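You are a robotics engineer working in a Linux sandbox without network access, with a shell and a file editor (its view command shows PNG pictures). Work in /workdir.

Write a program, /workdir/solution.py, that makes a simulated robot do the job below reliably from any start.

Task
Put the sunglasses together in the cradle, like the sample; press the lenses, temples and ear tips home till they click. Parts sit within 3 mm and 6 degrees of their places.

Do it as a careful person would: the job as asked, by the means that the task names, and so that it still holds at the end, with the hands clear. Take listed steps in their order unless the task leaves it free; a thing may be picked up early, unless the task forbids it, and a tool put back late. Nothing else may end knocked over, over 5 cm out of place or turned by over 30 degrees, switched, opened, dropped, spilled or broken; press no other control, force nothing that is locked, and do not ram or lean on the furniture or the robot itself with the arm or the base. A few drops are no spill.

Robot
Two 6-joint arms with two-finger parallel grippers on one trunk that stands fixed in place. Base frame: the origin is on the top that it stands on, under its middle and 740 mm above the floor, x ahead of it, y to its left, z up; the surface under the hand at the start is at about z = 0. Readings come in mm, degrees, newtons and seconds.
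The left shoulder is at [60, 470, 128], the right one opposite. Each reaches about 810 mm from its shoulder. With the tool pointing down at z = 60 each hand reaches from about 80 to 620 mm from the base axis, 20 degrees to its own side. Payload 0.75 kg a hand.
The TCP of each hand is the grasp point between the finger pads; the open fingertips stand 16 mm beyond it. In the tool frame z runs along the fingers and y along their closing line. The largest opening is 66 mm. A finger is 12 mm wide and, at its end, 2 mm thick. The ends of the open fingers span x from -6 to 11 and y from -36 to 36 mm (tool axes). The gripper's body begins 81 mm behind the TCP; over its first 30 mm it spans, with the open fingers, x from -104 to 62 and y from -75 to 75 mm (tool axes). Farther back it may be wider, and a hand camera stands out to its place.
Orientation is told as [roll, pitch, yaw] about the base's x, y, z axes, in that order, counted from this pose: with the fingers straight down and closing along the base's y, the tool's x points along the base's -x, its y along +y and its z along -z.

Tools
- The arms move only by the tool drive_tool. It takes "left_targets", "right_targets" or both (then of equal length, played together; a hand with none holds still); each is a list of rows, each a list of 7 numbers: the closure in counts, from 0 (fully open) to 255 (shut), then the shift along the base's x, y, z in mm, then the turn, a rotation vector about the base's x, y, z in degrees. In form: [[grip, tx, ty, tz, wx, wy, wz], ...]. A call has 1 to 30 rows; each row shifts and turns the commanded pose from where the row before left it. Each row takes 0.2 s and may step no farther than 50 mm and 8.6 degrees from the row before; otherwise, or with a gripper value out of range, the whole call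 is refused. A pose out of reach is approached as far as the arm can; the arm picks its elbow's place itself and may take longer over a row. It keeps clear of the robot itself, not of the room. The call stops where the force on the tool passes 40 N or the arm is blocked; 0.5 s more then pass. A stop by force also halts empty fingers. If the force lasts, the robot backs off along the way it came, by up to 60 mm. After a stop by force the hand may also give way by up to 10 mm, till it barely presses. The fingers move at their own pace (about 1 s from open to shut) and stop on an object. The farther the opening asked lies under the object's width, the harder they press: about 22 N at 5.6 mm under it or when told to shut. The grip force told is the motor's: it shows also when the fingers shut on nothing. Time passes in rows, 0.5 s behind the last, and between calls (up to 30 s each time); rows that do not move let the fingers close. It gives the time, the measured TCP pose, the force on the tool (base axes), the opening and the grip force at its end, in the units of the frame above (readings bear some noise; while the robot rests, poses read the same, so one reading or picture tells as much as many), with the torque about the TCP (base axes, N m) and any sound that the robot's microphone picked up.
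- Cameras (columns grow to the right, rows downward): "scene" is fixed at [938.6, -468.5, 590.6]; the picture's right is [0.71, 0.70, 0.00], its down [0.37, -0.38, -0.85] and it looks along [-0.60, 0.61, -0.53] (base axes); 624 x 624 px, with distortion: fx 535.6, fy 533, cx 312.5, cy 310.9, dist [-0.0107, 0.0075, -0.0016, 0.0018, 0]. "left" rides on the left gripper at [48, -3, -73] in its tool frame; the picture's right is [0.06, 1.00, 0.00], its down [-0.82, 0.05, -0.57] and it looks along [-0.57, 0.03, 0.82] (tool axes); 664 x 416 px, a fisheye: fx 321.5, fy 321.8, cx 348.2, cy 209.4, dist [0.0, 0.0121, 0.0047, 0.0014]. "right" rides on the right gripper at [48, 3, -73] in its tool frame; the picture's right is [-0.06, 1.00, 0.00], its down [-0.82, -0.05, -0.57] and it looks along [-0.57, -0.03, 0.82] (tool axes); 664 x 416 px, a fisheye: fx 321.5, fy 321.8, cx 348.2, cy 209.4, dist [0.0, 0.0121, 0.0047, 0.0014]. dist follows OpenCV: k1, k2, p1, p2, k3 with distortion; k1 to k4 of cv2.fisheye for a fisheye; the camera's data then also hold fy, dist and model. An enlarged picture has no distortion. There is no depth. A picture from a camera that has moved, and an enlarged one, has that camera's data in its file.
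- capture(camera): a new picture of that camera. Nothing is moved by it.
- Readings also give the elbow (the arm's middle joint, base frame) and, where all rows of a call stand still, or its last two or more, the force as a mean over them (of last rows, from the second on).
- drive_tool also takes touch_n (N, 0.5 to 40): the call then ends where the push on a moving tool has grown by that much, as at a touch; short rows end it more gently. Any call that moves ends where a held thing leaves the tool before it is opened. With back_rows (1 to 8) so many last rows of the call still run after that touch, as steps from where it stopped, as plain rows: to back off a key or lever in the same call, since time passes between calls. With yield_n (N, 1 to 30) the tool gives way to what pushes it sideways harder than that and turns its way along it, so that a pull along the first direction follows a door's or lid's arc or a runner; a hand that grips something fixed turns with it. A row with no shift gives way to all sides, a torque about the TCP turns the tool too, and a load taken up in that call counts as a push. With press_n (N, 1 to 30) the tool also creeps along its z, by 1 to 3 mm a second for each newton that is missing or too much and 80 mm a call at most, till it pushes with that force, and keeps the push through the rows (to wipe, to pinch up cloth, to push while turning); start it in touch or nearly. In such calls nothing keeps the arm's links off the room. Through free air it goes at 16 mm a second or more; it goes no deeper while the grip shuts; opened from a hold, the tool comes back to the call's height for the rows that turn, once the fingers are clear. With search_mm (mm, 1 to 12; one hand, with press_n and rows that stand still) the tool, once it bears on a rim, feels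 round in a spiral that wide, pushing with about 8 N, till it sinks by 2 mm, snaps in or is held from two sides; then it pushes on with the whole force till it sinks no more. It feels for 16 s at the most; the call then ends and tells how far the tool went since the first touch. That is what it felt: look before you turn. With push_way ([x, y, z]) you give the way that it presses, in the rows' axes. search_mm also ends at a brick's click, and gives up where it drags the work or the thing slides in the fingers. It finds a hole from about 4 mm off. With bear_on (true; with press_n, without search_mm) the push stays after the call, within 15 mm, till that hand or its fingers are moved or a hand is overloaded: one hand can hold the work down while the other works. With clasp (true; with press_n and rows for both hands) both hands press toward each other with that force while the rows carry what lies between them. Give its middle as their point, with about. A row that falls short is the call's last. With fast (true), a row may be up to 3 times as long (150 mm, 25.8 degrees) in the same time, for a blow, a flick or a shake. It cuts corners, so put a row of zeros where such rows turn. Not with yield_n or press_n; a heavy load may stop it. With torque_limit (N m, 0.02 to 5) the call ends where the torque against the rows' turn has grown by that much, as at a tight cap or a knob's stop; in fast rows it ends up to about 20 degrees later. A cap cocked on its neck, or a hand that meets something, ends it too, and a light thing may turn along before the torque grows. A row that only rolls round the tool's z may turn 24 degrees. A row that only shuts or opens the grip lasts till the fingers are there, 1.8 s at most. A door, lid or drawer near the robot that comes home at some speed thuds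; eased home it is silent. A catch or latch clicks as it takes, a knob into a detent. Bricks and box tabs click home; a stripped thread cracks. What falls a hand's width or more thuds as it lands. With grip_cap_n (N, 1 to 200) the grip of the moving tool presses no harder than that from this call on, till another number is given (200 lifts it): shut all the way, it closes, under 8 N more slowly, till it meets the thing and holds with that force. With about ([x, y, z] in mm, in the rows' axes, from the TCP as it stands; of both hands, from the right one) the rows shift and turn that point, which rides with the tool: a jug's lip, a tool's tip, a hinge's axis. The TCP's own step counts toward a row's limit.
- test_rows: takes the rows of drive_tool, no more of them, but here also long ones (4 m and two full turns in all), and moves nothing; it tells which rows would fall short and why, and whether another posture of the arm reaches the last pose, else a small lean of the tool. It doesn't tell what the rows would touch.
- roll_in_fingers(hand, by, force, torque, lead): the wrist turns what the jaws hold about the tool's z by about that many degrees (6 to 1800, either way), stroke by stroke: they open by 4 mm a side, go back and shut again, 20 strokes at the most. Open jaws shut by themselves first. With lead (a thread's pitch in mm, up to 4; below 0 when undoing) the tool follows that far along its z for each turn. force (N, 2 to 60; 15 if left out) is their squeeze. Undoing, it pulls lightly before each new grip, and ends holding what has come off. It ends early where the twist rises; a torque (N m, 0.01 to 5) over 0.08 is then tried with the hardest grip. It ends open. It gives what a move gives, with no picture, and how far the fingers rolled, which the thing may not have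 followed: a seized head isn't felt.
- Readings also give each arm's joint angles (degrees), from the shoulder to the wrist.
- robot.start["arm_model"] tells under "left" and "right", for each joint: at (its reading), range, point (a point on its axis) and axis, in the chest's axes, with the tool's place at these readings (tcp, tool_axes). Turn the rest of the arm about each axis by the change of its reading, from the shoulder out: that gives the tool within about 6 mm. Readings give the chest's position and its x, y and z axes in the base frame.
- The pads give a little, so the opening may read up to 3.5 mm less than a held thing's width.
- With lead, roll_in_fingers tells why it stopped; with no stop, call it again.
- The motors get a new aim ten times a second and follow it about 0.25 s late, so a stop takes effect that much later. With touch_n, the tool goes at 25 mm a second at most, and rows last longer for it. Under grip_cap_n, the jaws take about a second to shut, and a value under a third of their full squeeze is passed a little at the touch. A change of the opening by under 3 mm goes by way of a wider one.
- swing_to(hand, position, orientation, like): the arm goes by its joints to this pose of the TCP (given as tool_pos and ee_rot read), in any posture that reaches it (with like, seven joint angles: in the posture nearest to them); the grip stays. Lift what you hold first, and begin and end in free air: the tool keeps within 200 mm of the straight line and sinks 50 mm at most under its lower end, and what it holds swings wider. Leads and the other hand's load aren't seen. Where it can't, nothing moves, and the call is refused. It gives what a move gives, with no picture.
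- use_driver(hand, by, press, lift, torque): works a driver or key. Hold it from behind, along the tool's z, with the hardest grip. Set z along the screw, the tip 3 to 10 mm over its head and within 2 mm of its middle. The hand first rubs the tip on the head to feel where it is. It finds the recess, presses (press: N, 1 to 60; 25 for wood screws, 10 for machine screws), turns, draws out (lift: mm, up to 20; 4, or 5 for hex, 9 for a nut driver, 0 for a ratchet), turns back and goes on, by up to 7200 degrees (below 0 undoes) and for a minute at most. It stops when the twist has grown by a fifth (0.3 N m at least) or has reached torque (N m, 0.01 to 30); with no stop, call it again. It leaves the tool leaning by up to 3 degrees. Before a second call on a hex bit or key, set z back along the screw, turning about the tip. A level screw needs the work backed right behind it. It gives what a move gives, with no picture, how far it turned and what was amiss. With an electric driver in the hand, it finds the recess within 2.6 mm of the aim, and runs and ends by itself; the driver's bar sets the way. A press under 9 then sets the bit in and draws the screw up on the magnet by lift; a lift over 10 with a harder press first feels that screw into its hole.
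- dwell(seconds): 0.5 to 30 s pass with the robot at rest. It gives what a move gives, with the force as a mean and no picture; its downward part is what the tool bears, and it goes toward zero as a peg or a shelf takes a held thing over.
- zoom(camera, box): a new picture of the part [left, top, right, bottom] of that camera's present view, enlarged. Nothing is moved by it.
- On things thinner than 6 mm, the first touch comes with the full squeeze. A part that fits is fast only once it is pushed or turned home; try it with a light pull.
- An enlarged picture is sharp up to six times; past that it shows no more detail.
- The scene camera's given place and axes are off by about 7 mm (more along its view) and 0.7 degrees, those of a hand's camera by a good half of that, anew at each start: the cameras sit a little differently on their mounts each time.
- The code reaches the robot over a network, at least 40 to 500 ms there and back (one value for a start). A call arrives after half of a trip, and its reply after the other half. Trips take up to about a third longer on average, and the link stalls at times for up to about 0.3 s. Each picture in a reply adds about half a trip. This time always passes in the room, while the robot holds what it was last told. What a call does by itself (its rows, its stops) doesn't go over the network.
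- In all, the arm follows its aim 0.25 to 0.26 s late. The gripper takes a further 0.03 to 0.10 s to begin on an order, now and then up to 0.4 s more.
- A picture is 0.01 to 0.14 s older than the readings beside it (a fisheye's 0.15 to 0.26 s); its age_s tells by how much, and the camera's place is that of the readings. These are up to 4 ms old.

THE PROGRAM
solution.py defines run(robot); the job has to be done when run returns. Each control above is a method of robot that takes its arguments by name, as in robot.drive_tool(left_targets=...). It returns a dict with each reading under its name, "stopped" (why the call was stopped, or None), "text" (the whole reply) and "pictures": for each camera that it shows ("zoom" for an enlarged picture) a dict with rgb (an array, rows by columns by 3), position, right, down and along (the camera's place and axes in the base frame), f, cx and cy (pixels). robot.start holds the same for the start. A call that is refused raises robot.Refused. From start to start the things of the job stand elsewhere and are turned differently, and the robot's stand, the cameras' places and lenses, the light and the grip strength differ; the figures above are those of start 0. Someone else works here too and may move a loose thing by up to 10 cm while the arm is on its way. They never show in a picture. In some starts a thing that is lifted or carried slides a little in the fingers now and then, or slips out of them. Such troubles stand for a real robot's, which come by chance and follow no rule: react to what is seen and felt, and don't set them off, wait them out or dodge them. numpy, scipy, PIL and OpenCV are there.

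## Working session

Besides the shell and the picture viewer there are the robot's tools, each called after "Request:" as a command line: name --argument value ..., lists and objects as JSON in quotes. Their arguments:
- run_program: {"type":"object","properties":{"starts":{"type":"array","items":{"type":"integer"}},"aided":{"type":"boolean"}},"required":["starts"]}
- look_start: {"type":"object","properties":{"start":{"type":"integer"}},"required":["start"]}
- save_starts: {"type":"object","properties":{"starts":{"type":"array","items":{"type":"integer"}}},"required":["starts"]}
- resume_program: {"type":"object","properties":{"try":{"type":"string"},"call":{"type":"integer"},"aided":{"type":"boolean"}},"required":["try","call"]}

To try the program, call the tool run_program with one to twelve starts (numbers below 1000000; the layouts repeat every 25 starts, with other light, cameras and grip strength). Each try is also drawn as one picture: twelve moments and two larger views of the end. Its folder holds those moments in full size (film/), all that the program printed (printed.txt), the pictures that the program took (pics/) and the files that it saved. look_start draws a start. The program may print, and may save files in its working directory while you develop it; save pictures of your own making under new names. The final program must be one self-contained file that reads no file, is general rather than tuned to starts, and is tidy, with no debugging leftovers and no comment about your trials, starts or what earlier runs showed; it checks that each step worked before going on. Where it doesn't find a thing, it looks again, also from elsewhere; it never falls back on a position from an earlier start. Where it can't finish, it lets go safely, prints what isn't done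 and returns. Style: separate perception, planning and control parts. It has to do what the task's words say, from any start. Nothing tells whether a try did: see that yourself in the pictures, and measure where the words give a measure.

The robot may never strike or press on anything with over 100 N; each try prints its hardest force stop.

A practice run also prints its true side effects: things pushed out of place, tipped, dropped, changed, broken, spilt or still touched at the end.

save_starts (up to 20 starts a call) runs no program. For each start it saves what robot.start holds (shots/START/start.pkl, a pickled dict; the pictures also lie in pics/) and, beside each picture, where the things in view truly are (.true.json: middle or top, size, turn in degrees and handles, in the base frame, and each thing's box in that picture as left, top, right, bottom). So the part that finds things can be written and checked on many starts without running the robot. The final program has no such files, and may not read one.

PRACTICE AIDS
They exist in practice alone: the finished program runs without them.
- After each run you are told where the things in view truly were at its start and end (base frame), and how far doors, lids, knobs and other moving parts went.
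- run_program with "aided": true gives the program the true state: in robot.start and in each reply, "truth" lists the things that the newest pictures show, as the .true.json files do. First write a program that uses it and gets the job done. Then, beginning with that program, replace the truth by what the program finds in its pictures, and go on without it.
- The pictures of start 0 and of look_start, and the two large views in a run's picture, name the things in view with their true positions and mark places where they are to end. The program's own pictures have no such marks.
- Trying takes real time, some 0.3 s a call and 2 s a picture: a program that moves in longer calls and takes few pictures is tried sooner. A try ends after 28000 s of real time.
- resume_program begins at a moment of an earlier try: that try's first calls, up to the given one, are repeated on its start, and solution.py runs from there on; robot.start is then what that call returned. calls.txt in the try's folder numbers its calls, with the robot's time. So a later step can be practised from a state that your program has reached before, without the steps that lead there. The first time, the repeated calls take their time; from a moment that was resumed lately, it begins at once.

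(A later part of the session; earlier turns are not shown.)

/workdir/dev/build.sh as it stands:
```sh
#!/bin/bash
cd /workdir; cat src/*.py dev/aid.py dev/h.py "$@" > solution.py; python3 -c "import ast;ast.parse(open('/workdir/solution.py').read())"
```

```bash
cd /workdir && dev/build.sh && cat dev/h.py dev/aid.py dev/drop.py && cp -r src dev/src_027
```

```text
# ---- dev harness
import pickle,os,time,traceback
np.set_printoptions(suppress=True,precision=2,linewidth=200)
_print=print; LOGF=[]; SAID=[]
def print(*a):
    s=' '.join(map(str,a))
    if not LOGF: LOGF.append(open('log.txt','w'))
    LOGF[0].write(s+'\n'); LOGF[0].flush()
    if not s.startswith((' ','CHECKPOINT','TRANSFER')) and SAID.count(s)<1 and (len(SAID)<8 or s.startswith(('END','Trace','Stop','Not'))): _print(s[:200] if 'Traceback' not in s else s[-700:]); SAID.append(s)
class Proxy:
    def __init__(s,robot,n=0): s.r=robot; s.n=n; s.log=[]; s.start=robot.start; s.Refused=robot.Refused; s.pics=[]
    def __getattr__(s,k):
        f=getattr(s.r,k)
        def call(**a):
            try: r=f(**a)
            except s.Refused as e: print('REFUSED',k,e); raise
            s.n+=1; s.last=r
            s.log.append((s.n,k,a,{x:v for x,v in r.items() if x not in('pictures','text')}))
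            for p in r.get('pictures',{}).values(): s.pics.append((s.n,a.get('camera'),{x:v for x,v in p.items() if x!='rgb'}))
            ex=[l for l in r['text'].split('\n') if l and not l.startswith(('t:','left_','right_','chest','left joints','right joints','stops so far'))]
            if (ex or r.get('stopped')) and (k not in('zoom','capture') or 'heard' in r['text']): print(f'  [{s.n}] EXTRA',ex,r.get('stopped'))
            return r
        return call
def state_of(w): return dict(poses=dict(w.belief.poses),slots=dict(w.belief.slots),cov=w.belief.covariance.copy(),parents=dict(w.parents),joints=dict(w.joints),openings=dict(w.openings),clicks=w.clicks,pops=w.pops)
def set_state(w,s):
    w.belief.poses,w.belief.slots,w.belief.covariance,w.parents,w.joints,w.openings=dict(s['poses']),dict(s['slots']),s['cov'].copy(),dict(s['parents']),dict(s['joints']),dict(s['openings'])
STUDIES=[]; NUDGES=[]
_fit=Eyes.fit; _confirm=Eyes._confirm; _search=Eyes.search; _step=Job.step; _nudge=Arm.nudge
def fit_(s,camera,picture,name):
    n=picture.n; quiet=getattr(s,'quiet',None) is not None; s.last[camera]=n,picture
    if picture.fresh: STUDIES.append(dict(n=n,camera=camera,names=[name],state=state_of(s.world),prior=picture.state)); picture.fresh=False
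    f=_fit(s,camera,picture,name)
    if f.found or not quiet: draw(picture.im,picture,f.outline,nudged(f.guess,f.twist))
    if not quiet or len(s.quiet)<12: cv2.imwrite(f'ov_{n:04d}.jpg',picture.im)
    if quiet: s.quiet.append(f'{f.support:.2f}')
    else: print(f'  [{n}] {camera[0]} sees {name} {f.support:.2f}{"" if f.found else "!"} n{len(f.outline.points)} {fmt(f.twist)}',f'tr {f.travel():.2f}' if f.in_view else '')
    return f
def confirm_(s,camera,name,guesses):
    s.quiet=[]; r=_confirm(s,camera,name,guesses); F=s.world.pose(name) if r else guesses[0][1]
    print(f'  [{s.robot.n}] {camera[0]} confirm {name} {r} score {guesses[0][0]:.2f}',' '.join(sorted(s.quiet)[::-1][:5]),len(s.quiet),F[:3,3].round(),round(yaw_of(F)/DEG),round(np.arccos(min(F[2,2],1))/DEG)); s.quiet=None; return r
_load=Eyes.look_at_load
def load_(s,side,marks):
    n=s.world.load(side); P=s.world.belief.poses[n]; s.quiet=[]; s.last={}; r=_load(s,side,marks); D=s.world.belief.poses[n]@inverse(P); k=len(s.last); m=len(marks)*(k>1)
    print(f'  [{s.robot.n}] {side[0]} load {n} {r}','/'.join(s.quiet[:m]),'|',*s.quiet[m:m+k],'|',*s.quiet[-k:],len(s.quiet),fmt(np.r_[carry(D,FINGERTIP)-FINGERTIP,turn_vector(D)]),s.world.openings[side],f'sd {s.unsureness(side,n):.1f}'); s.quiet=None
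    for c,(n_,pic) in s.last.items():
        pl=s._placed(c,n); cv2.imwrite(f'ov_{n_:04d}.jpg',draw(bgr(pic),pic,Outline(pic,pl),pl[0][1]))
    return r
_enlarge=Eyes.enlarge
def enlarge_(s,camera,points,margin):
    p=_enlarge(s,camera,points,margin); p.n=s.robot.n; p.im=bgr(p); p.state=state_of(s.world); p.fresh=True; return p
Eyes.enlarge=enlarge_; Eyes.last={}
def search_(s,camera,names,least):
    STUDIES.append(dict(n=s.robot.n+2,camera=camera,names=list(names),state=state_of(s.world),search=True)); return _search(s,camera,names,least)
def save(j,name):
    print('CHECKPOINT',name,j.robot.n,'t',j.robot.log and [l[3]['t'] for l in j.robot.log if 't' in l[3]][-1])
    pickle.dump(dict(n=j.robot.n,start=j.robot.start,world=state_of(j.world),job={k:v for k,v in j.__dict__.items() if k in('mounted','lost','failed')},arms={h:{k:v for k,v in a.__dict__.items() if k not in('robot','world','linkage')} for h,a in j.arms.items()}),open(f'ck_{j.robot.n}.pkl','wb'))
def step_(j): save(j,''); return _step(j)
def nudge_(a,way,point,may_touch=False):
    d=dict(n=a.robot.n+1,side=a.side,way=way,point=point,touch=may_touch,q0=a.joints,aim0=a.aim,sag=a.aim_for(a.joints)-a.joints); _nudge(a,way,point,may_touch); NUDGES.append(dict(d,q1=a.joints,aim1=a.aim))
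Eyes.fit=fit_; Eyes._confirm=confirm_; Eyes.search=search_; Job.step=step_; Eyes.look_at_load=load_; Arm.nudge=nudge_
CK=None; Job.TRIES=22
def main(j): j.run()
def run(robot):
    t0=time.time()
    if CK:
        d=pickle.load(open(CK,'rb')); r=Proxy(robot,d['n']); r.start=d['start']; j=Job(r); set_state(j.world,d['world']); j.world.clicks=d['world'].get('clicks',0); j.world.pops=d['world'].get('pops',0); j.__dict__.update(d['job']); j.prepare=lambda:None
        for h,a in j.arms.items(): a.__dict__.update(d['arms'][h])
    else: r=Proxy(robot); j=Job(r)
    j.robot=r
    try: main(j)
    except Exception: print(traceback.format_exc())
    finally:
        print('END mounted',len(j.mounted),'clicks',j.world.clicks,'pops',j.world.pops,'calls',r.n,'real',round(time.time()-t0),'cpu',round(time.process_time()))
        pickle.dump(dict(log=r.log,pics=r.pics,studies=STUDIES,nudges=NUDGES,start=r.start),open('log.pkl','wb'))
def fmt(d): return f'{d[:3].round(2)} {(d[3:]/DEG).round(1)}'
def truth_poses(truth):
    out={}; T={t['name']:t for t in truth if 'size' in t}
    F=lambda t,z:flat_pose(*t['centre'][:2],z,t['yaw']*DEG)
    if 'frame cradle' in T: out['cradle']=F(T['frame cradle'],14)
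    if 'mounted sample' in T: out['sample']=F(T['mounted sample'],30)
    if 'sunglasses frame' in T: t=T['sunglasses frame']; out['frame']=F(t,t['centre'][2]-6.5)@pose(None,[0,-1.2,0])
    if 'left tinted lens' in T: out['lens tray']=F(T['left tinted lens'],0)@pose(None,[-44,44.3,0])
    if 'left temple' in T: out['temple tray']=F(T['left temple'],0)@pose(None,[39.3,-44.6,0])
    return out
def put_truth(world,truth):
    for n,F in truth_poses(truth).items():
        if n in world.parents: continue
        world.put(n,None,F,spread(2,(8,8,2)) if n=='frame' else spread((2,2,.1),(.05,.05,1)))
        for k,p in PARTS.items():
            if p.store and p.store.parent==n: world.put(k,n,p.store.pose,spread((.4,.4,.1),(.2,.2,.5)))
def draw(im,pic,o,M,reach=4,mag=3):
    if len(o.points)==0: return im
    U,n,_=o.seen(pic,M); d,ok=find_edges(pic,U,n,o.colours,np.full(len(U),float(reach)))
    for u,t,k in zip(U.clip(-1e4,1e4),(U+n*d[:,None]*mag).clip(-1e4,1e4),ok):
        if k: cv2.line(im,tuple((u*8).astype(int)),tuple((t*8).astype(int)),(0,255,255),1,cv2.LINE_AA,3)
        cv2.circle(im,tuple((u*8).astype(int)),8,(255,255,0) if k else (255,0,255),-1,cv2.LINE_AA,3)
    return im
def bgr(pic): return np.ascontiguousarray(pic.rgb[:,:,::-1].astype(np.uint8))
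# practice only: let parts fall on the way, to test the recovery
_drive=Arm.drive; DROP={}
def drive_(a,aims):
    if not DROP:
        g=np.random.default_rng(int(a.robot.start['pictures']['scene']['rgb'].astype(np.int64).sum())+SEED)
        DROP.update(g=g,names=[('' if k=='frame' else SIDES[g.integers(2)]+' ')+k for k in g.choice(DROP_KINDS,DROP_COUNT,replace=False)]); print('will drop',*DROP['names'])
    n=a.world.load(a.side)
    if n in DROP['names'] and len(aims)>=4 and (sweep(aims[0],aims[-1])>100 or DROP['g'].random()<0.25):
        DROP['names'].remove(n); i=int(DROP['g'].integers(1 if sweep(aims[0],aims[-1])>100 else len(aims)-2,len(aims))); aims=list(aims[:i+2])
        tools=[a.linkage.tool(q) for q in [a.aim,*aims]]; c=int(255*(1-(a.world.openings[a.side]+8)/66))
        rows=[[a.closure if k<i else c,*(difference(y,x)/spread(1,1)).tolist()] for k,(x,y) in enumerate(itertools.pairwise(tools))]
        a.world.note(a.robot.drive_tool(**{a.side+'_targets':rows})); a.aim=aims[-1]; _drive(a,[a.aim])
        print('DROPPED',n,a.tool[:3,3].round(),a.world.openings[a.side]); raise Trouble('test drop')
    _drive(a,aims)
Arm.drive=drive_; SEED=0; DROP_KINDS=['frame','lens','temple','ear tip']; DROP_COUNT=2; Job.TRIES=26
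```

Request:
run_program --starts '[116,133,148,130,138,146]'

```text
start 116: the program ran to its end; ended at 468 s after 430 calls; force stops 0; side effects: none; picture: runs/028_start116/film.png
truly, at the start (base frame, mm): frame cradle middle [424.0, 19.0, 11.0], turned -2.0 degrees; sunglasses frame middle [293.0, -440.0, 19.0], turned -137.0 degrees; left tinted lens middle [409.0, -316.0, 19.0], turned 86.0 degrees; right tinted lens middle [404.0, -404.0, 19.0], turned 86.0 degrees; left temple middle [284.0, 198.0, 62.0], turned 99.0 degrees; right temple middle [271.0, 275.0, 62.0], turned 99.0 degrees; ear tip middle [375.0, 212.0, 41.0], turned 99.0 degrees; ear tip middle [362.0, 291.0, 41.0], turned 99.0 degrees; job tray middle [322.0, 244.0, 14.0], turned 99.0 degrees; mounted sample middle [115.0, -198.0, 90.0], turned 127.0 degrees; job tray middle [362.0, -358.0, 8.0], turned 86.0 degrees
truly, at the end (base frame, mm): frame cradle middle [424.0, 19.0, 11.0], turned -2.0 degrees; sunglasses frame middle [424.0, 20.0, 21.0], turned -2.0 degrees; left tinted lens middle [390.0, 21.0, 19.0], turned -2.0 degrees; right tinted lens middle [459.0, 19.0, 19.0], turned -1.0 degrees; left temple middle [357.0, 32.0, 71.0], turned -4.0 degrees; right temple middle [492.0, 28.0, 71.0], turned -2.0 degrees; ear tip middle [359.0, 25.0, 134.0], turned -3.0 degrees; ear tip middle [490.0, 21.0, 134.0], turned -3.0 degrees; job tray middle [362.0, -358.0, 8.0], turned 86.0 degrees; job tray middle [323.0, 244.0, 14.0], turned 99.0 degrees; mounted sample middle [115.0, -198.0, 90.0], turned 127.0 degrees; face cloth middle [192.0, 708.0, 19.0], its own corners [[146.0, 809.0, 3.0], [139.0, 672.0, 6.0], [229.0, 580.0, 3.0], [269.0, 760.0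, 4.0]], 32% lying open
left lens: it has slipped out of the fingers
left lens: the right arm stopped: stopped in row 15 (right hand): the held thing left the tool; the commanded pose is now the measured one
right ear tip: it has slid in the fingers
END mounted 7 clicks 6 pops 0 calls 430 real 965 cpu 30

start 133: the program ran to its end; ended at 488 s after 415 calls; force stops 0; side effects: none; picture: runs/028_start133/film.png
truly, at the start (base frame, mm): frame cradle middle [466.0, -26.0, 11.0], turned -73.0 degrees; sunglasses frame middle [401.0, -335.0, 14.0], turned 91.0 degrees; left tinted lens middle [326.0, -309.0, 19.0], turned 91.0 degrees; right tinted lens middle [328.0, -398.0, 19.0], turned 91.0 degrees; left temple middle [336.0, 184.0, 62.0], turned 118.0 degrees; right temple middle [299.0, 254.0, 62.0], turned 118.0 degrees; ear tip middle [418.0, 226.0, 41.0], turned 118.0 degrees; ear tip middle [381.0, 297.0, 41.0], turned 118.0 degrees; job tray middle [357.0, 240.0, 14.0], turned 118.0 degrees; job tray middle [283.0, -355.0, 8.0], turned 91.0 degrees; mounted sample middle [61.0, -186.0, 90.0], turned 52.0 degrees
truly, at the end (base frame, mm): frame cradle middle [466.0, -26.0, 11.0], turned -73.0 degrees; sunglasses frame middle [467.0, -27.0, 21.0], turned -70.0 degrees; left tinted lens middle [455.0, 6.0, 19.0], turned -71.0 degrees; right tinted lens middle [478.0, -60.0, 19.0], turned -70.0 degrees; left temple middle [453.0, 40.0, 71.0], turned -65.0 degrees; right temple middle [499.0, -87.0, 71.0], turned -70.0 degrees; ear tip middle [448.0, 36.0, 134.0], turned -72.0 degrees; ear tip middle [492.0, -88.0, 134.0], turned -70.0 degrees; job tray middle [283.0, -355.0, 8.0], turned 91.0 degrees; job tray middle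 [359.0, 239.0, 14.0], turned 117.0 degrees; face cloth middle [192.0, 708.0, 19.0], its own corners [[146.0, 809.0, 3.0], [139.0, 672.0, 6.0], [229.0, 580.0, 3.0], [269.0, 760.0, 4.0]], 32% lying open; mounted sample middle [61.0, -186.0, 90.0], turned 52.0 degrees
right temple: it has slid in the fingers
END mounted 7 clicks 8 pops 2 calls 415 real 941 cpu 24

start 148: the program ran to its end; ended at 447 s after 394 calls; force stops 0; side effects: none; picture: runs/028_start148/film.png
truly, at the start (base frame, mm): frame cradle middle [159.0, -26.0, 11.0], turned -55.0 degrees; sunglasses frame middle [-37.0, 142.0, 7.0], turned -8.0 degrees; left tinted lens middle [42.0, 234.0, 19.0], turned -88.0 degrees; right tinted lens middle [39.0, 322.0, 19.0], turned -88.0 degrees; left temple middle [110.0, -263.0, 62.0], turned -96.0 degrees; right temple middle [102.0, -341.0, 62.0], turned -96.0 degrees; ear tip middle [19.0, -252.0, 41.0], turned -96.0 degrees; ear tip middle [10.0, -332.0, 41.0], turned -96.0 degrees; job tray middle [61.0, -297.0, 14.0], turned -96.0 degrees; mounted sample middle [387.0, -33.0, 90.0], turned -68.0 degrees
truly, at the end (base frame, mm): frame cradle middle [159.0, -26.0, 11.0], turned -55.0 degrees; sunglasses frame middle [160.0, -24.0, 21.0], turned -55.0 degrees; left tinted lens middle [140.0, 4.0, 19.0], turned -55.0 degrees; right tinted lens middle [180.0, -53.0, 19.0], turned -55.0 degrees; left temple middle [130.0, 37.0, 71.0], turned -53.0 degrees; right temple middle [207.0, -74.0, 71.0], turned -55.0 degrees; ear tip middle [125.0, 31.0, 135.0], turned -55.0 degrees; ear tip middle [200.0, -77.0, 134.0], turned -55.0 degrees; job tray middle [86.0, 280.0, 8.0], turned -88.0 degrees; job tray middle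 [60.0, -294.0, 14.0], turned -97.0 degrees; face cloth middle [258.0, -758.0, 19.0], its own corners [[304.0, -859.0, 3.0], [311.0, -722.0, 6.0], [221.0, -630.0, 3.0], [182.0, -810.0, 4.0]], 32% lying open; lens towel middle [439.0, -753.0, 14.0], its own corners [[399.0, -726.0, 4.0], [375.0, -671.0, 22.0], [562.0, -745.0, 1.0], [469.0, -865.0, 4.0]], 37% lying open
right ear tip: the right arm stopped: out of reach
END mounted 7 clicks 6 pops 0 calls 394 real 904 cpu 32

start 130: the program ran to its end; ended at 373 s after 329 calls; force stops 0; side effects: none; picture: runs/028_start130/film.png
truly, at the start (base frame, mm): frame cradle middle [427.0, -57.0, 11.0], turned -170.0 degrees; sunglasses frame middle [224.0, -402.0, 18.0], turned 69.0 degrees; left tinted lens middle [352.0, -257.0, 19.0], turned 102.0 degrees; right tinted lens middle [370.0, -344.0, 19.0], turned 102.0 degrees; left temple middle [325.0, 181.0, 62.0], turned 80.0 degrees; right temple middle [338.0, 258.0, 62.0], turned 80.0 degrees; ear tip middle [415.0, 164.0, 41.0], turned 80.0 degrees; ear tip middle [429.0, 243.0, 41.0], turned 80.0 degrees; job tray middle [376.0, 212.0, 14.0], turned 80.0 degrees; job tray middle [317.0, -309.0, 8.0], turned 102.0 degrees; mounted sample middle [63.0, -175.0, 90.0], turned 117.0 degrees
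truly, at the end (base frame, mm): frame cradle middle [427.0, -57.0, 11.0], turned -170.0 degrees; sunglasses frame middle [427.0, -57.0, 21.0], turned -172.0 degrees; left tinted lens middle [462.0, -52.0, 19.0], turned -172.0 degrees; right tinted lens middle [393.0, -62.0, 19.0], turned -171.0 degrees; left temple middle [496.0, -57.0, 71.0], turned -170.0 degrees; right temple middle [362.0, -77.0, 71.0], turned -173.0 degrees; ear tip middle [492.0, -51.0, 134.0], turned -170.0 degrees; ear tip middle [363.0, -69.0, 134.0], turned -172.0 degrees; job tray middle [317.0, -309.0, 8.0], turned 102.0 degrees; job tray middle [375.0, 212.0, 14.0], turned 80.0 degrees; face cloth middle [192.0, 708.0, 19.0], its own corners [[146.0, 809.0, 3.0], [139.0, 672.0, 6.0], [229.0, 580.0, 3.0], [269.0, 760.0, 4.0]], 32% lying open
frame: the frame is not seen where it was
frame: it has slid in the fingers
END mounted 7 clicks 6 pops 0 calls 329 real 809 cpu 24

start 138: the program ran to its end; ended at 343 s after 341 calls; force stops 0; side effects: none; picture: runs/028_start138/film.png
truly, at the start (base frame, mm): frame cradle middle [438.0, -104.0, 11.0], turned 19.0 degrees; sunglasses frame middle [242.0, -322.0, 7.0], turned 63.0 degrees; left tinted lens middle [435.0, -282.0, 19.0], turned 83.0 degrees; right tinted lens middle [424.0, -370.0, 19.0], turned 83.0 degrees; left temple middle [373.0, 244.0, 62.0], turned 92.0 degrees; right temple middle [370.0, 323.0, 62.0], turned 92.0 degrees; ear tip middle [465.0, 247.0, 41.0], turned 92.0 degrees; ear tip middle [462.0, 327.0, 41.0], turned 92.0 degrees; mounted sample middle [149.0, 100.0, 90.0], turned 84.0 degrees; job tray middle [416.0, 285.0, 14.0], turned 92.0 degrees; job tray middle [385.0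, -320.0, 8.0], turned 83.0 degrees
truly, at the end (base frame, mm): frame cradle middle [438.0, -104.0, 11.0], turned 19.0 degrees; sunglasses frame middle [438.0, -103.0, 21.0], turned 19.0 degrees; left tinted lens middle [405.0, -114.0, 19.0], turned 18.0 degrees; right tinted lens middle [471.0, -92.0, 19.0], turned 18.0 degrees; left temple middle [371.0, -115.0, 71.0], turned 18.0 degrees; right temple middle [499.0, -72.0, 71.0], turned 19.0 degrees; ear tip middle [375.0, -122.0, 134.0], turned 19.0 degrees; ear tip middle [499.0, -79.0, 134.0], turned 19.0 degrees; job tray middle [385.0, -320.0, 8.0], turned 83.0 degrees; job tray middle [418.0, 285.0, 14.0], turned 93.0 degrees; face cloth middle [242.0, 758.0, 19.0], its own corners [[196.0, 859.0, 3.0], [189.0, 722.0, 6.0], [279.0, 630.0, 3.0], [319.0, 810.0, 4.0]], 32% lying open
END mounted 7 clicks 6 pops 0 calls 341 real 750 cpu 18

start 146: the program ran to its end; ended at 402 s after 330 calls; force stops 0; side effects: none; picture: runs/028_start146/film.png
truly, at the start (base frame, mm): frame cradle middle [456.0, -56.0, 11.0], turned 17.0 degrees; sunglasses frame middle [241.0, -301.0, 20.0], turned -136.0 degrees; left tinted lens middle [381.0, -226.0, 19.0], turned 82.0 degrees; right tinted lens middle [369.0, -313.0, 19.0], turned 82.0 degrees; left temple middle [345.0, 206.0, 62.0], turned 75.0 degrees; right temple middle [365.0, 282.0, 62.0], turned 75.0 degrees; ear tip middle [434.0, 182.0, 41.0], turned 75.0 degrees; ear tip middle [455.0, 259.0, 41.0], turned 75.0 degrees; job tray middle [399.0, 233.0, 14.0], turned 75.0 degrees; mounted sample middle [179.0, 112.0, 90.0], turned 111.0 degrees; job tray middle [331.0, -264.0, 8.0], turned 82.0 degrees
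truly, at the end (base frame, mm): frame cradle middle [456.0, -56.0, 11.0], turned 17.0 degrees; sunglasses frame middle [455.0, -56.0, 21.0], turned 16.0 degrees; left tinted lens middle [422.0, -65.0, 19.0], turned 15.0 degrees; right tinted lens middle [489.0, -46.0, 19.0], turned 16.0 degrees; left temple middle [387.0, -64.0, 71.0], turned 16.0 degrees; right temple middle [518.0, -27.0, 71.0], turned 17.0 degrees; ear tip middle [391.0, -70.0, 134.0], turned 16.0 degrees; ear tip middle [518.0, -35.0, 134.0], turned 17.0 degrees; job tray middle [331.0, -264.0, 8.0], turned 82.0 degrees; job tray middle [400.0, 229.0, 14.0], turned 75.0 degrees; mounted sample middle [179.0, 112.0, 90.0], turned 111.0 degrees; face cloth middle [242.0, 758.0, 19.0], its own corners [[196.0, 859.0, 3.0], [189.0, 722.0, 6.0], [279.0, 630.0, 3.0], [319.0, 810.0, 4.0]], 32% lying open
END mounted 7 clicks 6 pops 0 calls 330 real 835 cpu 18
```

```bash
cd /workdir && grep -v "settle" runs/028_start133/log.txt | awk '/TRANSFER (left|right) temple/{f=1} f' | cut -c1-170 | head -150
```

```text
TRANSFER right temple left 10.8 -45 6.43 frame move
  [208] l sees right temple 0.99 n146 [-0.22  0.45  0.83] [ 0.   0.1 -0.4] tr 0.64
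  [212] l sees right temple 0.61 n190 [-0.14  0.1   0.24] [-0.1 -0.   0. ] tr 0.18
  [212] l sees right temple 0.62 n191 [0.15 0.2  0.19] [-0.1 -0.2  2.9] tr 0.49
  [212] l sees right temple 0.59 n188 [0.36 0.23 0.54] [-0.1 -0.4  3.1] tr 0.76
   crept [-0.1 -0.4  0.7]
   width 9.4
  [218] l sees right temple 0.79 n140 [ 0.34 -0.21 -0.  ] [-0.5 -0.3  0.8] tr 0.66
  [224] l load right temple True 0.58 | 0.90 0.84 | 0.89 0.86 5 [ 2.65  0.61 -0.86] [-1.6  6.2 -0.7] 9.2 sd 1.2
right temple: it has slid in the fingers
CHECKPOINT  226 t 272.4
TRANSFER right temple left 10.2 -38 4.03 frame move
  [231] l load right temple True 0.56 | 0.85 0.77 | 0.85 0.79 5 [ 0.34  0.02 -0.55] [ 0.3  0.1 -0.6] 9.2 sd 1.2
  [233] l sees frame 0.64 n73 [-0.85  0.63 -0.52] [0.  0.1 0.1] tr 1.18
  [233] l sees frame 0.69 n70 [-0.77  0.44 -0.21] [ 0.  -1.   0.4] tr 1.37
  [233] l sees frame 0.70 n69 [-0.79  0.43 -0.03] [-0.  -1.   0.4] tr 1.38
  [236] l sees frame 0.69 n23 [0.46 0.31 0.63] [-0. -0. -0.] tr 0.60
  [236] l sees frame 0.43! n49 [-2.91 -0.18 -0.6 ] [-0.1 -1.5  0.6] tr 3.38
  [236] l sees frame 0.44! n50 [-3.63  0.9   0.12] [ 0.5 -0.5 -1.4] tr 3.48
   lower (0, 0) [ 0.31 -0.62  6.95]
   lower (0, 0) [ 1.44 -2.37  6.91]
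   lower (0, 0) [ 1.6  -2.87  6.72]
   lower (0, 0) [ 1.68 -2.98  6.71]
  [247] l load right temple True 0.69 | 0.99 0.91 | 0.99 0.91 5 [-4.66 -0.72  1.76] [  0.4 -11.3   1.2] 9.2 sd 0.6
right temple: it has slid in the fingers
CHECKPOINT  248 t 292.3
TRANSFER right temple left 10.2 -49 2.24 frame move
  [253] l load right temple True 0.55 | 0.99 0.99 | 0.99 0.99 5 [-0.   -0.05  0.11] [-0.1  0.3  0.2] 9.2 sd 0.7
  [255] l sees frame 0.96 n72 [-0.27  0.23  0.25] [ 0.1 -0.  -0.1] tr 0.25
  [258] l sees frame 0.97 n90 [-0.05  0.03  0.48] [ 0.  -0.1  0. ] tr 0.09
   lower (0, 0) [-0.68  1.37  2.33]
  [264] EXTRA ['heard: snap'] None
   press 2 [-1.4   1.7   0.42]
  [268] l sees right temple 0.90 n155 [-0.66 -0.8   0.57] [ 0.  -0.5 -0.3] tr 1.17
CHECKPOINT  268 t 309.8
TRANSFER left temple left 5.5 15 2.49 frame move
  [273] l sees left temple 0.98 n182 [ 0.07 -0.22 -0.16] [-0.1 -0.2 -0.7] tr 0.27
  [277] l sees left temple 1.00 n243 [ 0.01  0.06 -0.17] [-0.  -0.1 -0. ] tr 0.17
   crept [ 1.1 -1.   0.9]
   width 5.6
  [284] l sees left temple 0.92 n217 [-0.48 -0.47  0.07] [-0.6 -0.8 -0.4] tr 1.83
  [289] l load left temple True 0.60 | 0.83 0.81 | 0.82 0.87 5 [0.13 0.06 0.04] [-0.3  0.4 -0.1] 5.6 sd 0.3
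  [291] l sees frame 0.97 n169 [-0.73  0.01 -0.05] [ 0.1  0.1 -0. ] tr 0.72
  [294] l sees frame 0.89 n124 [ 0.03 -0.1  -0.31] [-0.2  0.  -0.1] tr 0.26
   lower (0, 0) [-0.46  0.09  3.11]
  [302] EXTRA ['heard: snap'] None
   press 2 [-0.67 -0.12  0.43]
  [306] l sees left temple 0.93 n200 [-0.4  -0.24 -0.12] [ 0.   0.2 -0.3] tr 0.39
CHECKPOINT  306 t 359.2
TRANSFER left ear tip left 10 35 2.36 left temple move
  [310] l sees left ear tip 1.00 n142 [ 0.78  0.21 -0.08] [ 0.1 -0.4  0.2] tr 0.49
  [314] l sees left ear tip 0.94 n188 [ 0.27  0.   -0.02] [ 0.1 -0.2 -0.1] tr 0.14
   crept [ 0.8 -0.2 -0.4]
   width 9.2
  [321] l sees left ear tip 0.99 n86 [ 0.36 -0.77  0.46] [-0.5 -0.1 -0.2] tr 0.92
  [327] l load left ear tip True 0.47/0.97 | 0.98 1.00 | 0.98 1.00 6 [ 0.49  0.01 -0.6 ] [2.5 1.6 3.7] 9.2 sd 0.4
  [329] l sees left temple 0.71 n77 [ 0.27 -0.72  0.3 ] [-0.1  0.  -0. ] tr 0.63
  [332] l sees left temple 0.82 n116 [-0.1   0.25  0.15] [0.2 0.  0. ] tr 0.13
   lower (0, 0) [ 0.3   0.42 13.81]
   press 2 [ 0.14 -0.09  5.86]
   press 4 [-0.93  0.32  3.13]
  [338] EXTRA ['heard: snap'] None
   press 7 [-1.44  1.44  0.3 ]
  [342] s sees left ear tip 1.00 n71 [ 0.12 -0.28  0.44] [-0.3 -0.  -8.7] tr 1.92
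  [344] l sees left ear tip 0.92 n222 [ 0.16 -0.27  0.18] [ 0.  -0.1 -1.1] tr 0.36
TRANSFER left ear tip left 10 35 2.36 left temple press_again
  [347] l sees left ear tip 0.86 n165 [ 0.25 -0.02 -0.06] [-0.1 -0.  -0.1] tr 0.13
  [351] l sees left ear tip 0.98 n218 [ 0.18 -0.05 -0.22] [-0.2  0.  -1.2] tr 0.26
  [355] EXTRA ['heard: pop'] None
  [356] EXTRA ['heard: snap'] None
   press 2 [ 0.21 -1.31 -0.09]
  [360] s sees left ear tip 1.00 n69 [-2.03 -1.42 -2.93] [-0.3  0.3  4. ] tr 2.26
  [362] l sees left ear tip 0.89 n206 [ 1.1  -0.69  0.13] [-0.3 -0.4  0.6] tr 1.05
TRANSFER left ear tip left 10 35 2.3 left temple press_again
  [364] l sees left ear tip 0.88 n165 [ 0.4  -0.14 -0.08] [-0.1 -0.2 -0. ] tr 0.24
  [368] l sees left ear tip 0.96 n212 [ 0.15 -0.22 -0.09] [-0.1 -0.1 -0.5] tr 0.24
  [373] EXTRA ['heard: pop'] None
  [374] EXTRA ['heard: snap'] None
   press 2 [ 0.57 -0.44 -0.07]
  [378] s sees left ear tip 1.00 n71 [-0.86  0.05 -0.73] [-0.3  0.2  0.8] tr 0.24
  [380] l sees left ear tip 0.87 n225 [ 0.73 -0.22 -0.05] [-0.1 -0.3  0. ] tr 0.47
CHECKPOINT  380 t 439.7
TRANSFER right ear tip left 10 54 5.97 right temple move
  [384] l sees right ear tip 0.99 n174 [-0.85 -1.34 -0.22] [ 0.1  0.  -0.1] tr 1.59
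  [388] l sees right ear tip 0.99 n230 [-0.3   0.05  0.03] [-0.1 -0.1 -0.1] tr 0.13
   crept [-0.3 -0.3  0.7]
   width 9.2
  [394] l sees right ear tip 0.98 n114 [ 0.39 -0.2   0.61] [-1.7 -0.2  0.5] tr 1.58
  [400] l load right ear tip True 0.49/0.98 | 1.00 1.00 | 1.00 1.00 6 [ 0.66  0.04 -0.84] [0.8 1.9 1.4] 9.2 sd 0.6
  [402] l sees right temple 0.97 n32 [0.01 0.03 0.01] [ 0.1 -0.   0. ] tr 0.07
  [405] l sees right temple 1.00 n92 [-0.1   0.1   0.18] [-0.1  0.1  0.1] tr 0.24
   lower (0, 0) [ 0.82 -0.03 12.31]
   press 2 [ 1.35 -1.01  3.99]
  [408] EXTRA ['heard: snap'] None
   press 4 [ 0.3  -0.55 -0.09]
  [412] s sees right ear tip 1.00 n74 [-0.46  0.13 -0.31] [-0.3 -0.   0.4] tr 0.32
  [414] l sees right ear tip 1.00 n207 [ 0.97 -0.24 -0.28] [-0.1 -0.2  0. ] tr 0.32
END mounted 7 clicks 8 pops 2 calls 415 real 941 cpu 24
```

```bash
cd /workdir && cat src/c_things.py src/f_world.py
```

```text
# ======================================================================================
# Models: the things of the job. In each, x runs to the glasses' right, y to the brow and z up.
# ======================================================================================

RIM_CORNERS = np.array([(49.67, 10.41), (19.74, 9.42), (28.93, -8.40), (45.10, -6.85)])
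LENS_MIDDLE, LENS_THICKNESS = np.array([35.0, 1.0, 2.1]), 4.8
LENS_TURNED_OVER = pose(turn(X * np.pi), Z * LENS_THICKNESS)
SOCKET, SOCKET_DEPTH = np.array([68.43, 11.26, 12.9]), 7.3
PIN_FOOT, PIN_LENGTH = np.array([-3.0, 0.0, 84.95]), 17.2
CRADLE_HEIGHT, SAMPLE_HEIGHT = 14.0, 30.0


def patch(outline, height, colour):
    return stack((outline, height - 0.02), (outline, height)), colour


def cradle_solids():
    def peg(x, y):
        return stack((disc(x, y, 2.95), 0), (disc(x, y, 2.95), 3.9), (disc(x, y, 1.23), 6.9)), BLACK

    printed = rounded(np.array([(49.7, 10.56), (19.73, 9.58), (28.96, -8.5), (45.13, -6.97)]), 11.73)
    halves = paired([peg(33.99, 27.69), peg(36.99, -25.39), peg(78.77, 11.3), patch(printed, 0.3, STROKE)])
    return halves + [peg(0, -7.19), (box((-95, 95), (-42, 42), (-CRADLE_HEIGHT, -0.3)), PLAIN)]


def frame_solids():
    outer, wall, ledge = (rounded(RIM_CORNERS, radius) for radius in (13.76, 10.7, 8.16))
    block = oblong(*SOCKET[:2], 6.38, 8.36, 1.8)
    nose_pad = carry(flat_pose(9.8, 0.74, 0, 0.47), box((-0.8, 0.8), (-5, 5), (4, 10.3)))
    half = ring(wall, outer, 0.2, 5, RED) + ring(ledge, wall, 0.2, LENS_MIDDLE[2], RED)
    half += [(stack((block, 0.2), (block, SOCKET[2] - 0.02)), RED), (nose_pad, RED),
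             patch(oblong(*SOCKET[:2], 2.46, 4.48), SOCKET[2], HOLLOW)]
    return paired(half) + [(box((-7.5, 7.5), (7, 13.5), (0.5, 5)), RED)]


def lens_solids():
    edge = rounded(RIM_CORNERS - LENS_MIDDLE[:2], 9.85)
    faces = [patch(edge, height, GREEN) for height in (0, LENS_THICKNESS)]
    return faces + [(stack((edge, 0), (edge, LENS_THICKNESS - 0.02)), PLAIN)]


def temple_solids():
    knee, x = (oblong(0, 0, 2.49, 5.77), 41.4), PIN_FOOT[0]
    return [(stack((oblong(0, 0, 1, 3), 0.3), (oblong(0, 0, 2, 4), 1.6), (oblong(0, 0, 2, 4), SOCKET_DEPTH)), PLAIN),
            (stack((oblong(0, 0, 2.87, 6.8), SOCKET_DEPTH), knee), RED),
            (stack(knee, (oblong(x, 0, 2.36, 3.2), PIN_FOOT[2])), RED),
            (box((3.56, 3.58), (-4.06, 4.06), (11.16, 31.15)), GOLD),
            (stack((disc(0, 0, 1.85), 0), (disc(0, 0, 1.85), 15.1), (disc(0, 0, 0.92), PIN_LENGTH)) + PIN_FOOT, STEEL)]


def ear_tip_solids():
    path = np.array([(0, 0), (0, 26.8), (-0.32, 33.7), (-7.05, 46.2), (-17.03, 55.25)])
    runs = unit(np.diff(path, axis=0))
    headings = np.arctan2(*(np.vstack([runs[0], runs]) + np.vstack([runs, runs[-1]])).T)
    rings = [carry(pose(turn(-X * heading), (0, *spot)), stack((disc(0, 0, radius), 0)))
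             for spot, heading, radius in zip(path, headings, (5.01, 5.01, 4.81, 4.46, 4.01))]
    return [(np.vstack(pair), BLACK) for pair in zip(rings, rings[1:])]


def tray_solids():
    return ring(oblong(0, 0, 96, 101), oblong(0, 0, 100, 105), 0, 13, PLAIN) + [(box((-96, 96), (-101, 101), (0, 3.5)), PLAIN)]


@dataclass
class Grip:
    """A way to hold a shape: the tool's pose in it, its width there, and how much that way is disliked."""
    shape: Shape
    tool: np.ndarray
    width: float
    cost: float = 0.0

    def retreat(self):
        """How far back along the fingers the hand is clear of the part."""
        points = carry(inverse(self.tool), self.shape.cloud)
        return next(way for way in range(45, 300, 5) if JAWS.distances(points + Z * way).min() > 22)

    def clean(self):
        """Whether the hand meets the part at the fingertips alone."""
        points, width = carry(inverse(self.tool), self.shape.cloud), round(self.width)
        passing = np.vstack([points + Z * way for way in range(15, self.retreat, 10)])
        return (HAND_BODY.distances(points).min() > 8 and fingers(width + 2).distances(points).min() > -0.3
                and fingers(min(width + 15, 66)).distances(passing).min() > 3.5)


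def pinches(shape, spot, headings, leans, width, cost=0.0, short=0.0):
    """Grips with the fingertips' lowest corner at a spot, or short of it. The tool leans about its closing line;
    leans gives the step, the most that is still easy, and the most at all, in degrees."""
    grips, (step, easy, most), tall = [], leans, shape.points[:, 2].max() > 30
    for heading, flip, lean in itertools.product(headings, (0, 180), np.arange(-most, most + 1, step)):
        rotation = turn(Z * (heading + flip) * DEG) @ turn(Y * lean * DEG) @ TOOL_DOWN
        position = spot + Z * FINGERTIP_HALF_WIDTH * abs(rotation[2, 0]) - rotation @ (FINGERTIP + Z * short)
        # Seen end on, a tall part shows little of itself and hides its seat.
        end_on = tall * max(1 - abs(lean - CAMERA_SLANT) / 21, 0)
        grips.append(Grip(shape, pose(rotation, position), width, cost + (lean / easy) ** 2 + max(lean, 0) / 100 + 4 * end_on))
    return grips


@dataclass
class Place:
    """A pose in a parent. A part goes down into it and first meets it depth above."""
    parent: str | None
    pose: np.ndarray
    depth: float


@dataclass
class Part:
    """A part goes from its store, a place in a tray, to its seat. It has some play in both."""
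    kind: str
    shape: Shape
    grips: list
    play: np.ndarray
    seat: Place
    store: Place | None = None

    @property
    def tall(self):
        return self.kind in ("temple", "ear tip")


def frame_part():
    shape, grips = Shape(frame_solids()), []
    for way in (-1, 1):
        grips += pinches(shape, (69.5 * way, SOCKET[1], 4), [0], (7.5, 45, 45), 16.7)
        grips += pinches(shape, (SOCKET[0] * way, SOCKET[1], 8), [90], (6, 36, 36), 12.8, 1.2)
    return Part("frame", shape, grips, spread(1, 2), Place("cradle", pose(), 6.9))


def sided_parts(side, way):
    lens, temple, tip = (Shape(solids if way > 0 else mirrored(solids))
                         for solids in (lens_solids(), temple_solids(), ear_tip_solids()))

    def place(parent, spot, depth):
        return Place(parent, pose(None, np.multiply(spot, (way, 1, 1))), depth)

    grips = pinches(lens, (1.0 * way, 0.1, 2.0), [3.6 * way], (4, 24, 24), 37.2)
    for first, last in (RIM_CORNERS[[(0, 2), (1, 3)], :] - LENS_MIDDLE[:2]) * (way, 1):
        heading = np.arctan2(first[0] - last[0], last[1] - first[1]) / DEG
        grips += pinches(lens, np.r_[(first + last) / 2, 2.0], [heading], (4, 24, 24), norm(last - first) + 19.7, 1.2)
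    for grip in pinches(lens, (1.0 * way, -0.1, 1.2), [-3.6 * way], (4, 48, 48), 37.2):
        if abs(grip.tool[2, 0]) > 0.5:
            grips.append(replace(grip, tool=LENS_TURNED_OVER @ grip.tool))
    yield Part("lens", lens, grips, spread((2, 2, 1), 3), place("frame", LENS_MIDDLE, 2.9), place("lens tray", (-44, -44.3, 16), 0))

    grips = []
    for height, cost in ((18, 0), (32, 0.5), (48, 1.2)):
        grips += pinches(temple, Z * height, [90], (5, 60, 60), 5.5, cost)
        grips += pinches(temple, Z * height, [0], (5, 60, 90), 14 - height / 15, cost + 0.5, short=1.0)
    yield Part("temple", temple, grips, spread((0.4, 0.4, 1), 4), place("frame", SOCKET - Z * SOCKET_DEPTH, SOCKET_DEPTH),
               place("temple tray", (40, 44.6, 11), 7))

    grips = []
    for height, cost in ((10, 0), (21, 0.7)):
        grips += pinches(tip, Z * height, range(15, 180, 15), (9, 65, 54), 10, cost)
        grips += pinches(tip, Z * height, [0], (5, 65, 90), 10, cost, short=-2.0)
    yield Part("ear tip", tip, grips, spread((0.3, 0.3, 2), (1, 1, 15)), place(side + " temple", PIN_FOOT, PIN_LENGTH),
               place("temple tray", (40, -40.6, 12), 16))


def assembled(name):
    """A part's pose in the finished glasses."""
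    return assembled(PARTS[name].seat.parent) @ PARTS[name].seat.pose if name in PARTS else pose()


def sample_solids():
    solids = [solid for name, part in PARTS.items() for solid in moved(assembled(name), part.shape.solids)]
    stand = box((-90, 90), (-45, 45), (-SAMPLE_HEIGHT, -0.3))
    return [(corners, PLAIN if colour == GREEN else colour) for corners, colour in solids] + [(stand, PLAIN)]


PARTS = {"frame": frame_part()} | {f"{side} {part.kind}": part for side, way in zip(SIDES, (-1, 1))
                                   for part in sided_parts(side, way)}
SHAPES = {name: part.shape for name, part in PARTS.items()} | {
    "cradle": Shape(cradle_solids()),
    "sample": Shape(sample_solids()),
    "lens tray": Shape(tray_solids() + paired([(box((30, 38), (13, 73), (3.5, 16)), PLAIN),
                                               (stack((disc(44, -44, 12), 3.5), (disc(44, -44, 12), 15.5)), PLAIN)])),
    "temple tray": Shape(tray_solids() + [(box((-70, 70), (30, 60), (3.5, 18)), PLAIN)]
                         + paired([(stack((disc(40, -40.6, 8), 3.5), (disc(40, -40.6, 8), 11.7)), PLAIN),
                                   (stack((disc(40, -40.6, 1.8), 11.7), (disc(40, -40.6, 1.8), 28)), PLAIN),
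                                   patch(oblong(40, 44.6, 2.46, 4.48), 18.3, HOLLOW)]))}
# The gap between a lens and its rim shows no clear edge, so it is taken as a piece of the frame.
LENS_GAP = [(stack(*((rounded(RIM_CORNERS, 10.9), height) for height in (0.2, 5))), RED)]
LENS_GAPS = {"left lens": Shape(mirrored(LENS_GAP)), "right lens": Shape(LENS_GAP)}
REDDISH, DARK, CLEAR = range(3)


def list_marks():
    """For each thing, groups of points that look reddish, dark or clear from afar."""
    def rims(radius):
        points = stack((rounded(RIM_CORNERS, radius, 2), 5))
        return np.vstack([points, points * (-1, 1, 1)])

    def around(points, radius):
        return (points[:, None] + stack((disc(0, 0, radius, 4), 0))).reshape(-1, 3)

    pegs = SHAPES["cradle"].centres[SHAPES["cradle"].colours == BLACK]
    stem, hook = np.outer(np.linspace(12, 80, 5), Z), np.vstack([5 * Z, SHAPES["left ear tip"].centres])
    stems, hooks = (np.vstack([carry(assembled(f"{side} {kind}"), points) for side in SIDES])
                    for kind, points in (("temple", stem[1:]), ("ear tip", hook)))
    marks = {"cradle": [(DARK, pegs), (CLEAR, around(pegs, 8))], "frame": [(REDDISH, rims(11)), (CLEAR, rims(0))],
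             "sample": [(REDDISH, rims(12)), (DARK, rims(2)), (REDDISH, stems), (DARK, hooks)]}
    for side, way in zip(SIDES, (-1, 1)):
        inner, outer = ((rims(radius)[:8] - LENS_MIDDLE * (1, 1, 0)) * (way, 1, 1) for radius in (7, 15))
        marks[side + " lens"] = [(DARK, np.vstack([inner, inner * (0.3, 0.3, 1)])), (CLEAR, outer)]
        marks[side + " temple"] = [(REDDISH, stem), (CLEAR, around(stem[::2], 14))]
        marks[side + " ear tip"] = [(DARK, hook), (CLEAR, around(hook[::2], 12))]
    return marks


def resting_poses(name):
    """The ways in which a thing may lie by itself at the origin."""
    if name in PARTS and PARTS[name].tall:
        height = SHAPES[name].points[:, 0].max() if PARTS[name].kind == "ear tip" else 3.8
        return [pose(turn(Y * way * np.pi / 2), (-35 * way, 0, height)) for way in (1, -1)]
    if name.endswith("lens"):
        return [pose(), LENS_TURNED_OVER]
    return [pose(None, Z * {"cradle": CRADLE_HEIGHT, "sample": SAMPLE_HEIGHT}.get(name, 0))]


MARKS = list_marks()


class World:
    """Where the hands, the cameras and the things truly are. Each thing is placed in its parent:
    another thing, a hand, or the table (None)."""

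    JOINT_DOUBTS = [spread((6, 4, 1), (0.3, 0.3, 1)), spread(0.1, (0.1, 0.3, 0)), spread(0.1, (0.1, 0.6, 0.1)),
                    spread(0.1, (3, 0.1, 0.1)), spread(0.1, (0, 2, 0.1)), spread(0.1, (2.5, 0, 0.1))]

    def __init__(self, start):
        self.linkages = {side: Linkage(start, side) for side in SIDES}
        self.belief, self.parents, self.joints, self.openings, self.forces = Belief(), {}, {}, {}, {}
        self.clicks = self.pops = 0
        self.note(start)
        for side in SIDES:
            for joint, deviations in enumerate(self.JOINT_DOUBTS):
                self.belief.assume((side, joint), pose(), deviations)
            mount = inverse(self.linkages[side].tool(self.joints[side])) @ Picture(start["pictures"][side]).told_pose
            self.belief.assume((side, "camera"), mount, spread(4.5, 0.4))
        self.belief.assume(("scene", "camera"), Picture(start["pictures"]["scene"]).told_pose, spread((7, 7, 20), 0.7))

    def note(self, reply):
        for sounds in re.findall(r"^heard:.*", reply.get("text", ""), re.MULTILINE):
            self.clicks += sounds.count("snap") + sounds.count("click")
            self.pops += sounds.count("pop")
        for side in SIDES:
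            self.joints[side] = self.linkages[side].read(reply)
            self.forces[side] = reply[side + "_ft_force"]
            self.openings[side] = round(reply[side + "_gripper_width"], 1)

    @property
    def latched(self):
        """How many parts have clicked home and not popped out again."""
        return self.clicks - self.pops

    def tool(self, side, q=None):
        """The true pose of a tool at these joint readings."""
        linkage = self.linkages[side]
        frame = pose(None, linkage.shoulder)
        for joint, step in enumerate(linkage.steps(self.joints[side] if q is None else q)):
            frame = frame @ self.belief.poses[side, joint] @ step
        return frame

    def solve(self, side, tool, near=None):
        """The joint readings at which a tool truly has this pose; None if it is too far."""
        linkage = self.linkages[side]
        offsets = np.array([turn_vector(self.belief.poses[side, joint]) @ axis for joint, axis in enumerate(linkage.AXES)])
        q = linkage.solve(tool, near)
        for _ in range(3):
            if q is None:
                return None
            q = linkage.solve(tool @ inverse(self.tool(side, q - offsets)) @ linkage.tool(q), q)
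        return None if q is None else q - offsets

    def estimate(self, name):
        """The pose of a thing or a hand in the base frame."""
        if name in self.parents:
            return self.estimate(self.parents[name]) @ self.belief[name]
        result = Estimate(pose(), np.zeros((6, len(self.belief.covariance))))
        if name is not None:
            result = result @ pose(None, self.linkages[name].shoulder)
            for joint, step in enumerate(self.linkages[name].steps(self.joints[name])):
                result = result @ self.belief[name, joint] @ step
        return result

    def pose(self, name):
        if name in self.parents:
            return self.pose(self.parents[name]) @ self.belief.poses[name]
        return pose() if name is None else self.tool(name)

    def locate(self, place):
        return self.pose(place.parent) @ place.pose

    def camera(self, name):
        return self.estimate(name if name in SIDES else None) @ self.belief[name, "camera"]

    def put(self, name, parent, frame, deviations):
        self.parents[name] = parent
        self.belief.assume(name, frame, deviations)

    def lay(self, name, frame):
        """Put a thing somewhere on the table. A part may lie on something; a tray comes with its parts."""
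        for member, part in PARTS.items():
            if member not in self.parents and part.store and part.store.parent == name:
                self.put(member, name, part.store.pose, spread((0.5, 0.5, 0.1), (0.3, 0.3, 1)))
        self.put(name, None, frame, spread(0, 0))
        doubt = spread((60, 60, 6), (7, 7, 20)) if name in PARTS else spread((60, 60, 0.1), (0.05, 0.05, 20))
        self.belief.loosen(name, doubt, pose(frame[:3, :3].T, SHAPES[name].centres.mean(0)))

    def family(self, name):
        """A thing and all that is on it."""
        return [name] + [member for child, parent in self.parents.items() if parent == name for member in self.family(child)]

    def root(self, name):
        """The thing at the bottom of what a thing is on."""
        return self.root(self.parents[name]) if self.parents[name] in self.parents else name

    def snapshot(self):
        return self.belief.copy(), dict(self.parents)

    def restore(self, snapshot):
        self.belief, self.parents = snapshot[0].copy(), dict(snapshot[1])

    def attach(self, name, parent):
        """From now on a thing moves with this parent."""
        self.belief.derive(name, self.estimate(parent).inverse() @ self.estimate(name))
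        self.parents[name] = parent

    def load(self, side):
        return next((name for name, parent in self.parents.items() if parent == side), None)

    def bodies(self):
        """All that may stand in a camera's view, as shapes with their poses."""
        result = {name: (SHAPES[name], self.pose(name)) for name in self.parents}
        result |= {(name, "gap"): (gap, self.pose("frame")) for name, gap in LENS_GAPS.items() if self.parents.get(name) == "frame"}
        for side in SIDES:
            tool, frames = self.tool(side), self.linkages[side].frames(self.joints[side])
            result[side] = fingers(self.openings[side]), tool
            result[side, "hand"] = HAND_BODY, tool
            result[side, "forearm"] = FOREARM_BODY, frames[3]
        return result
```

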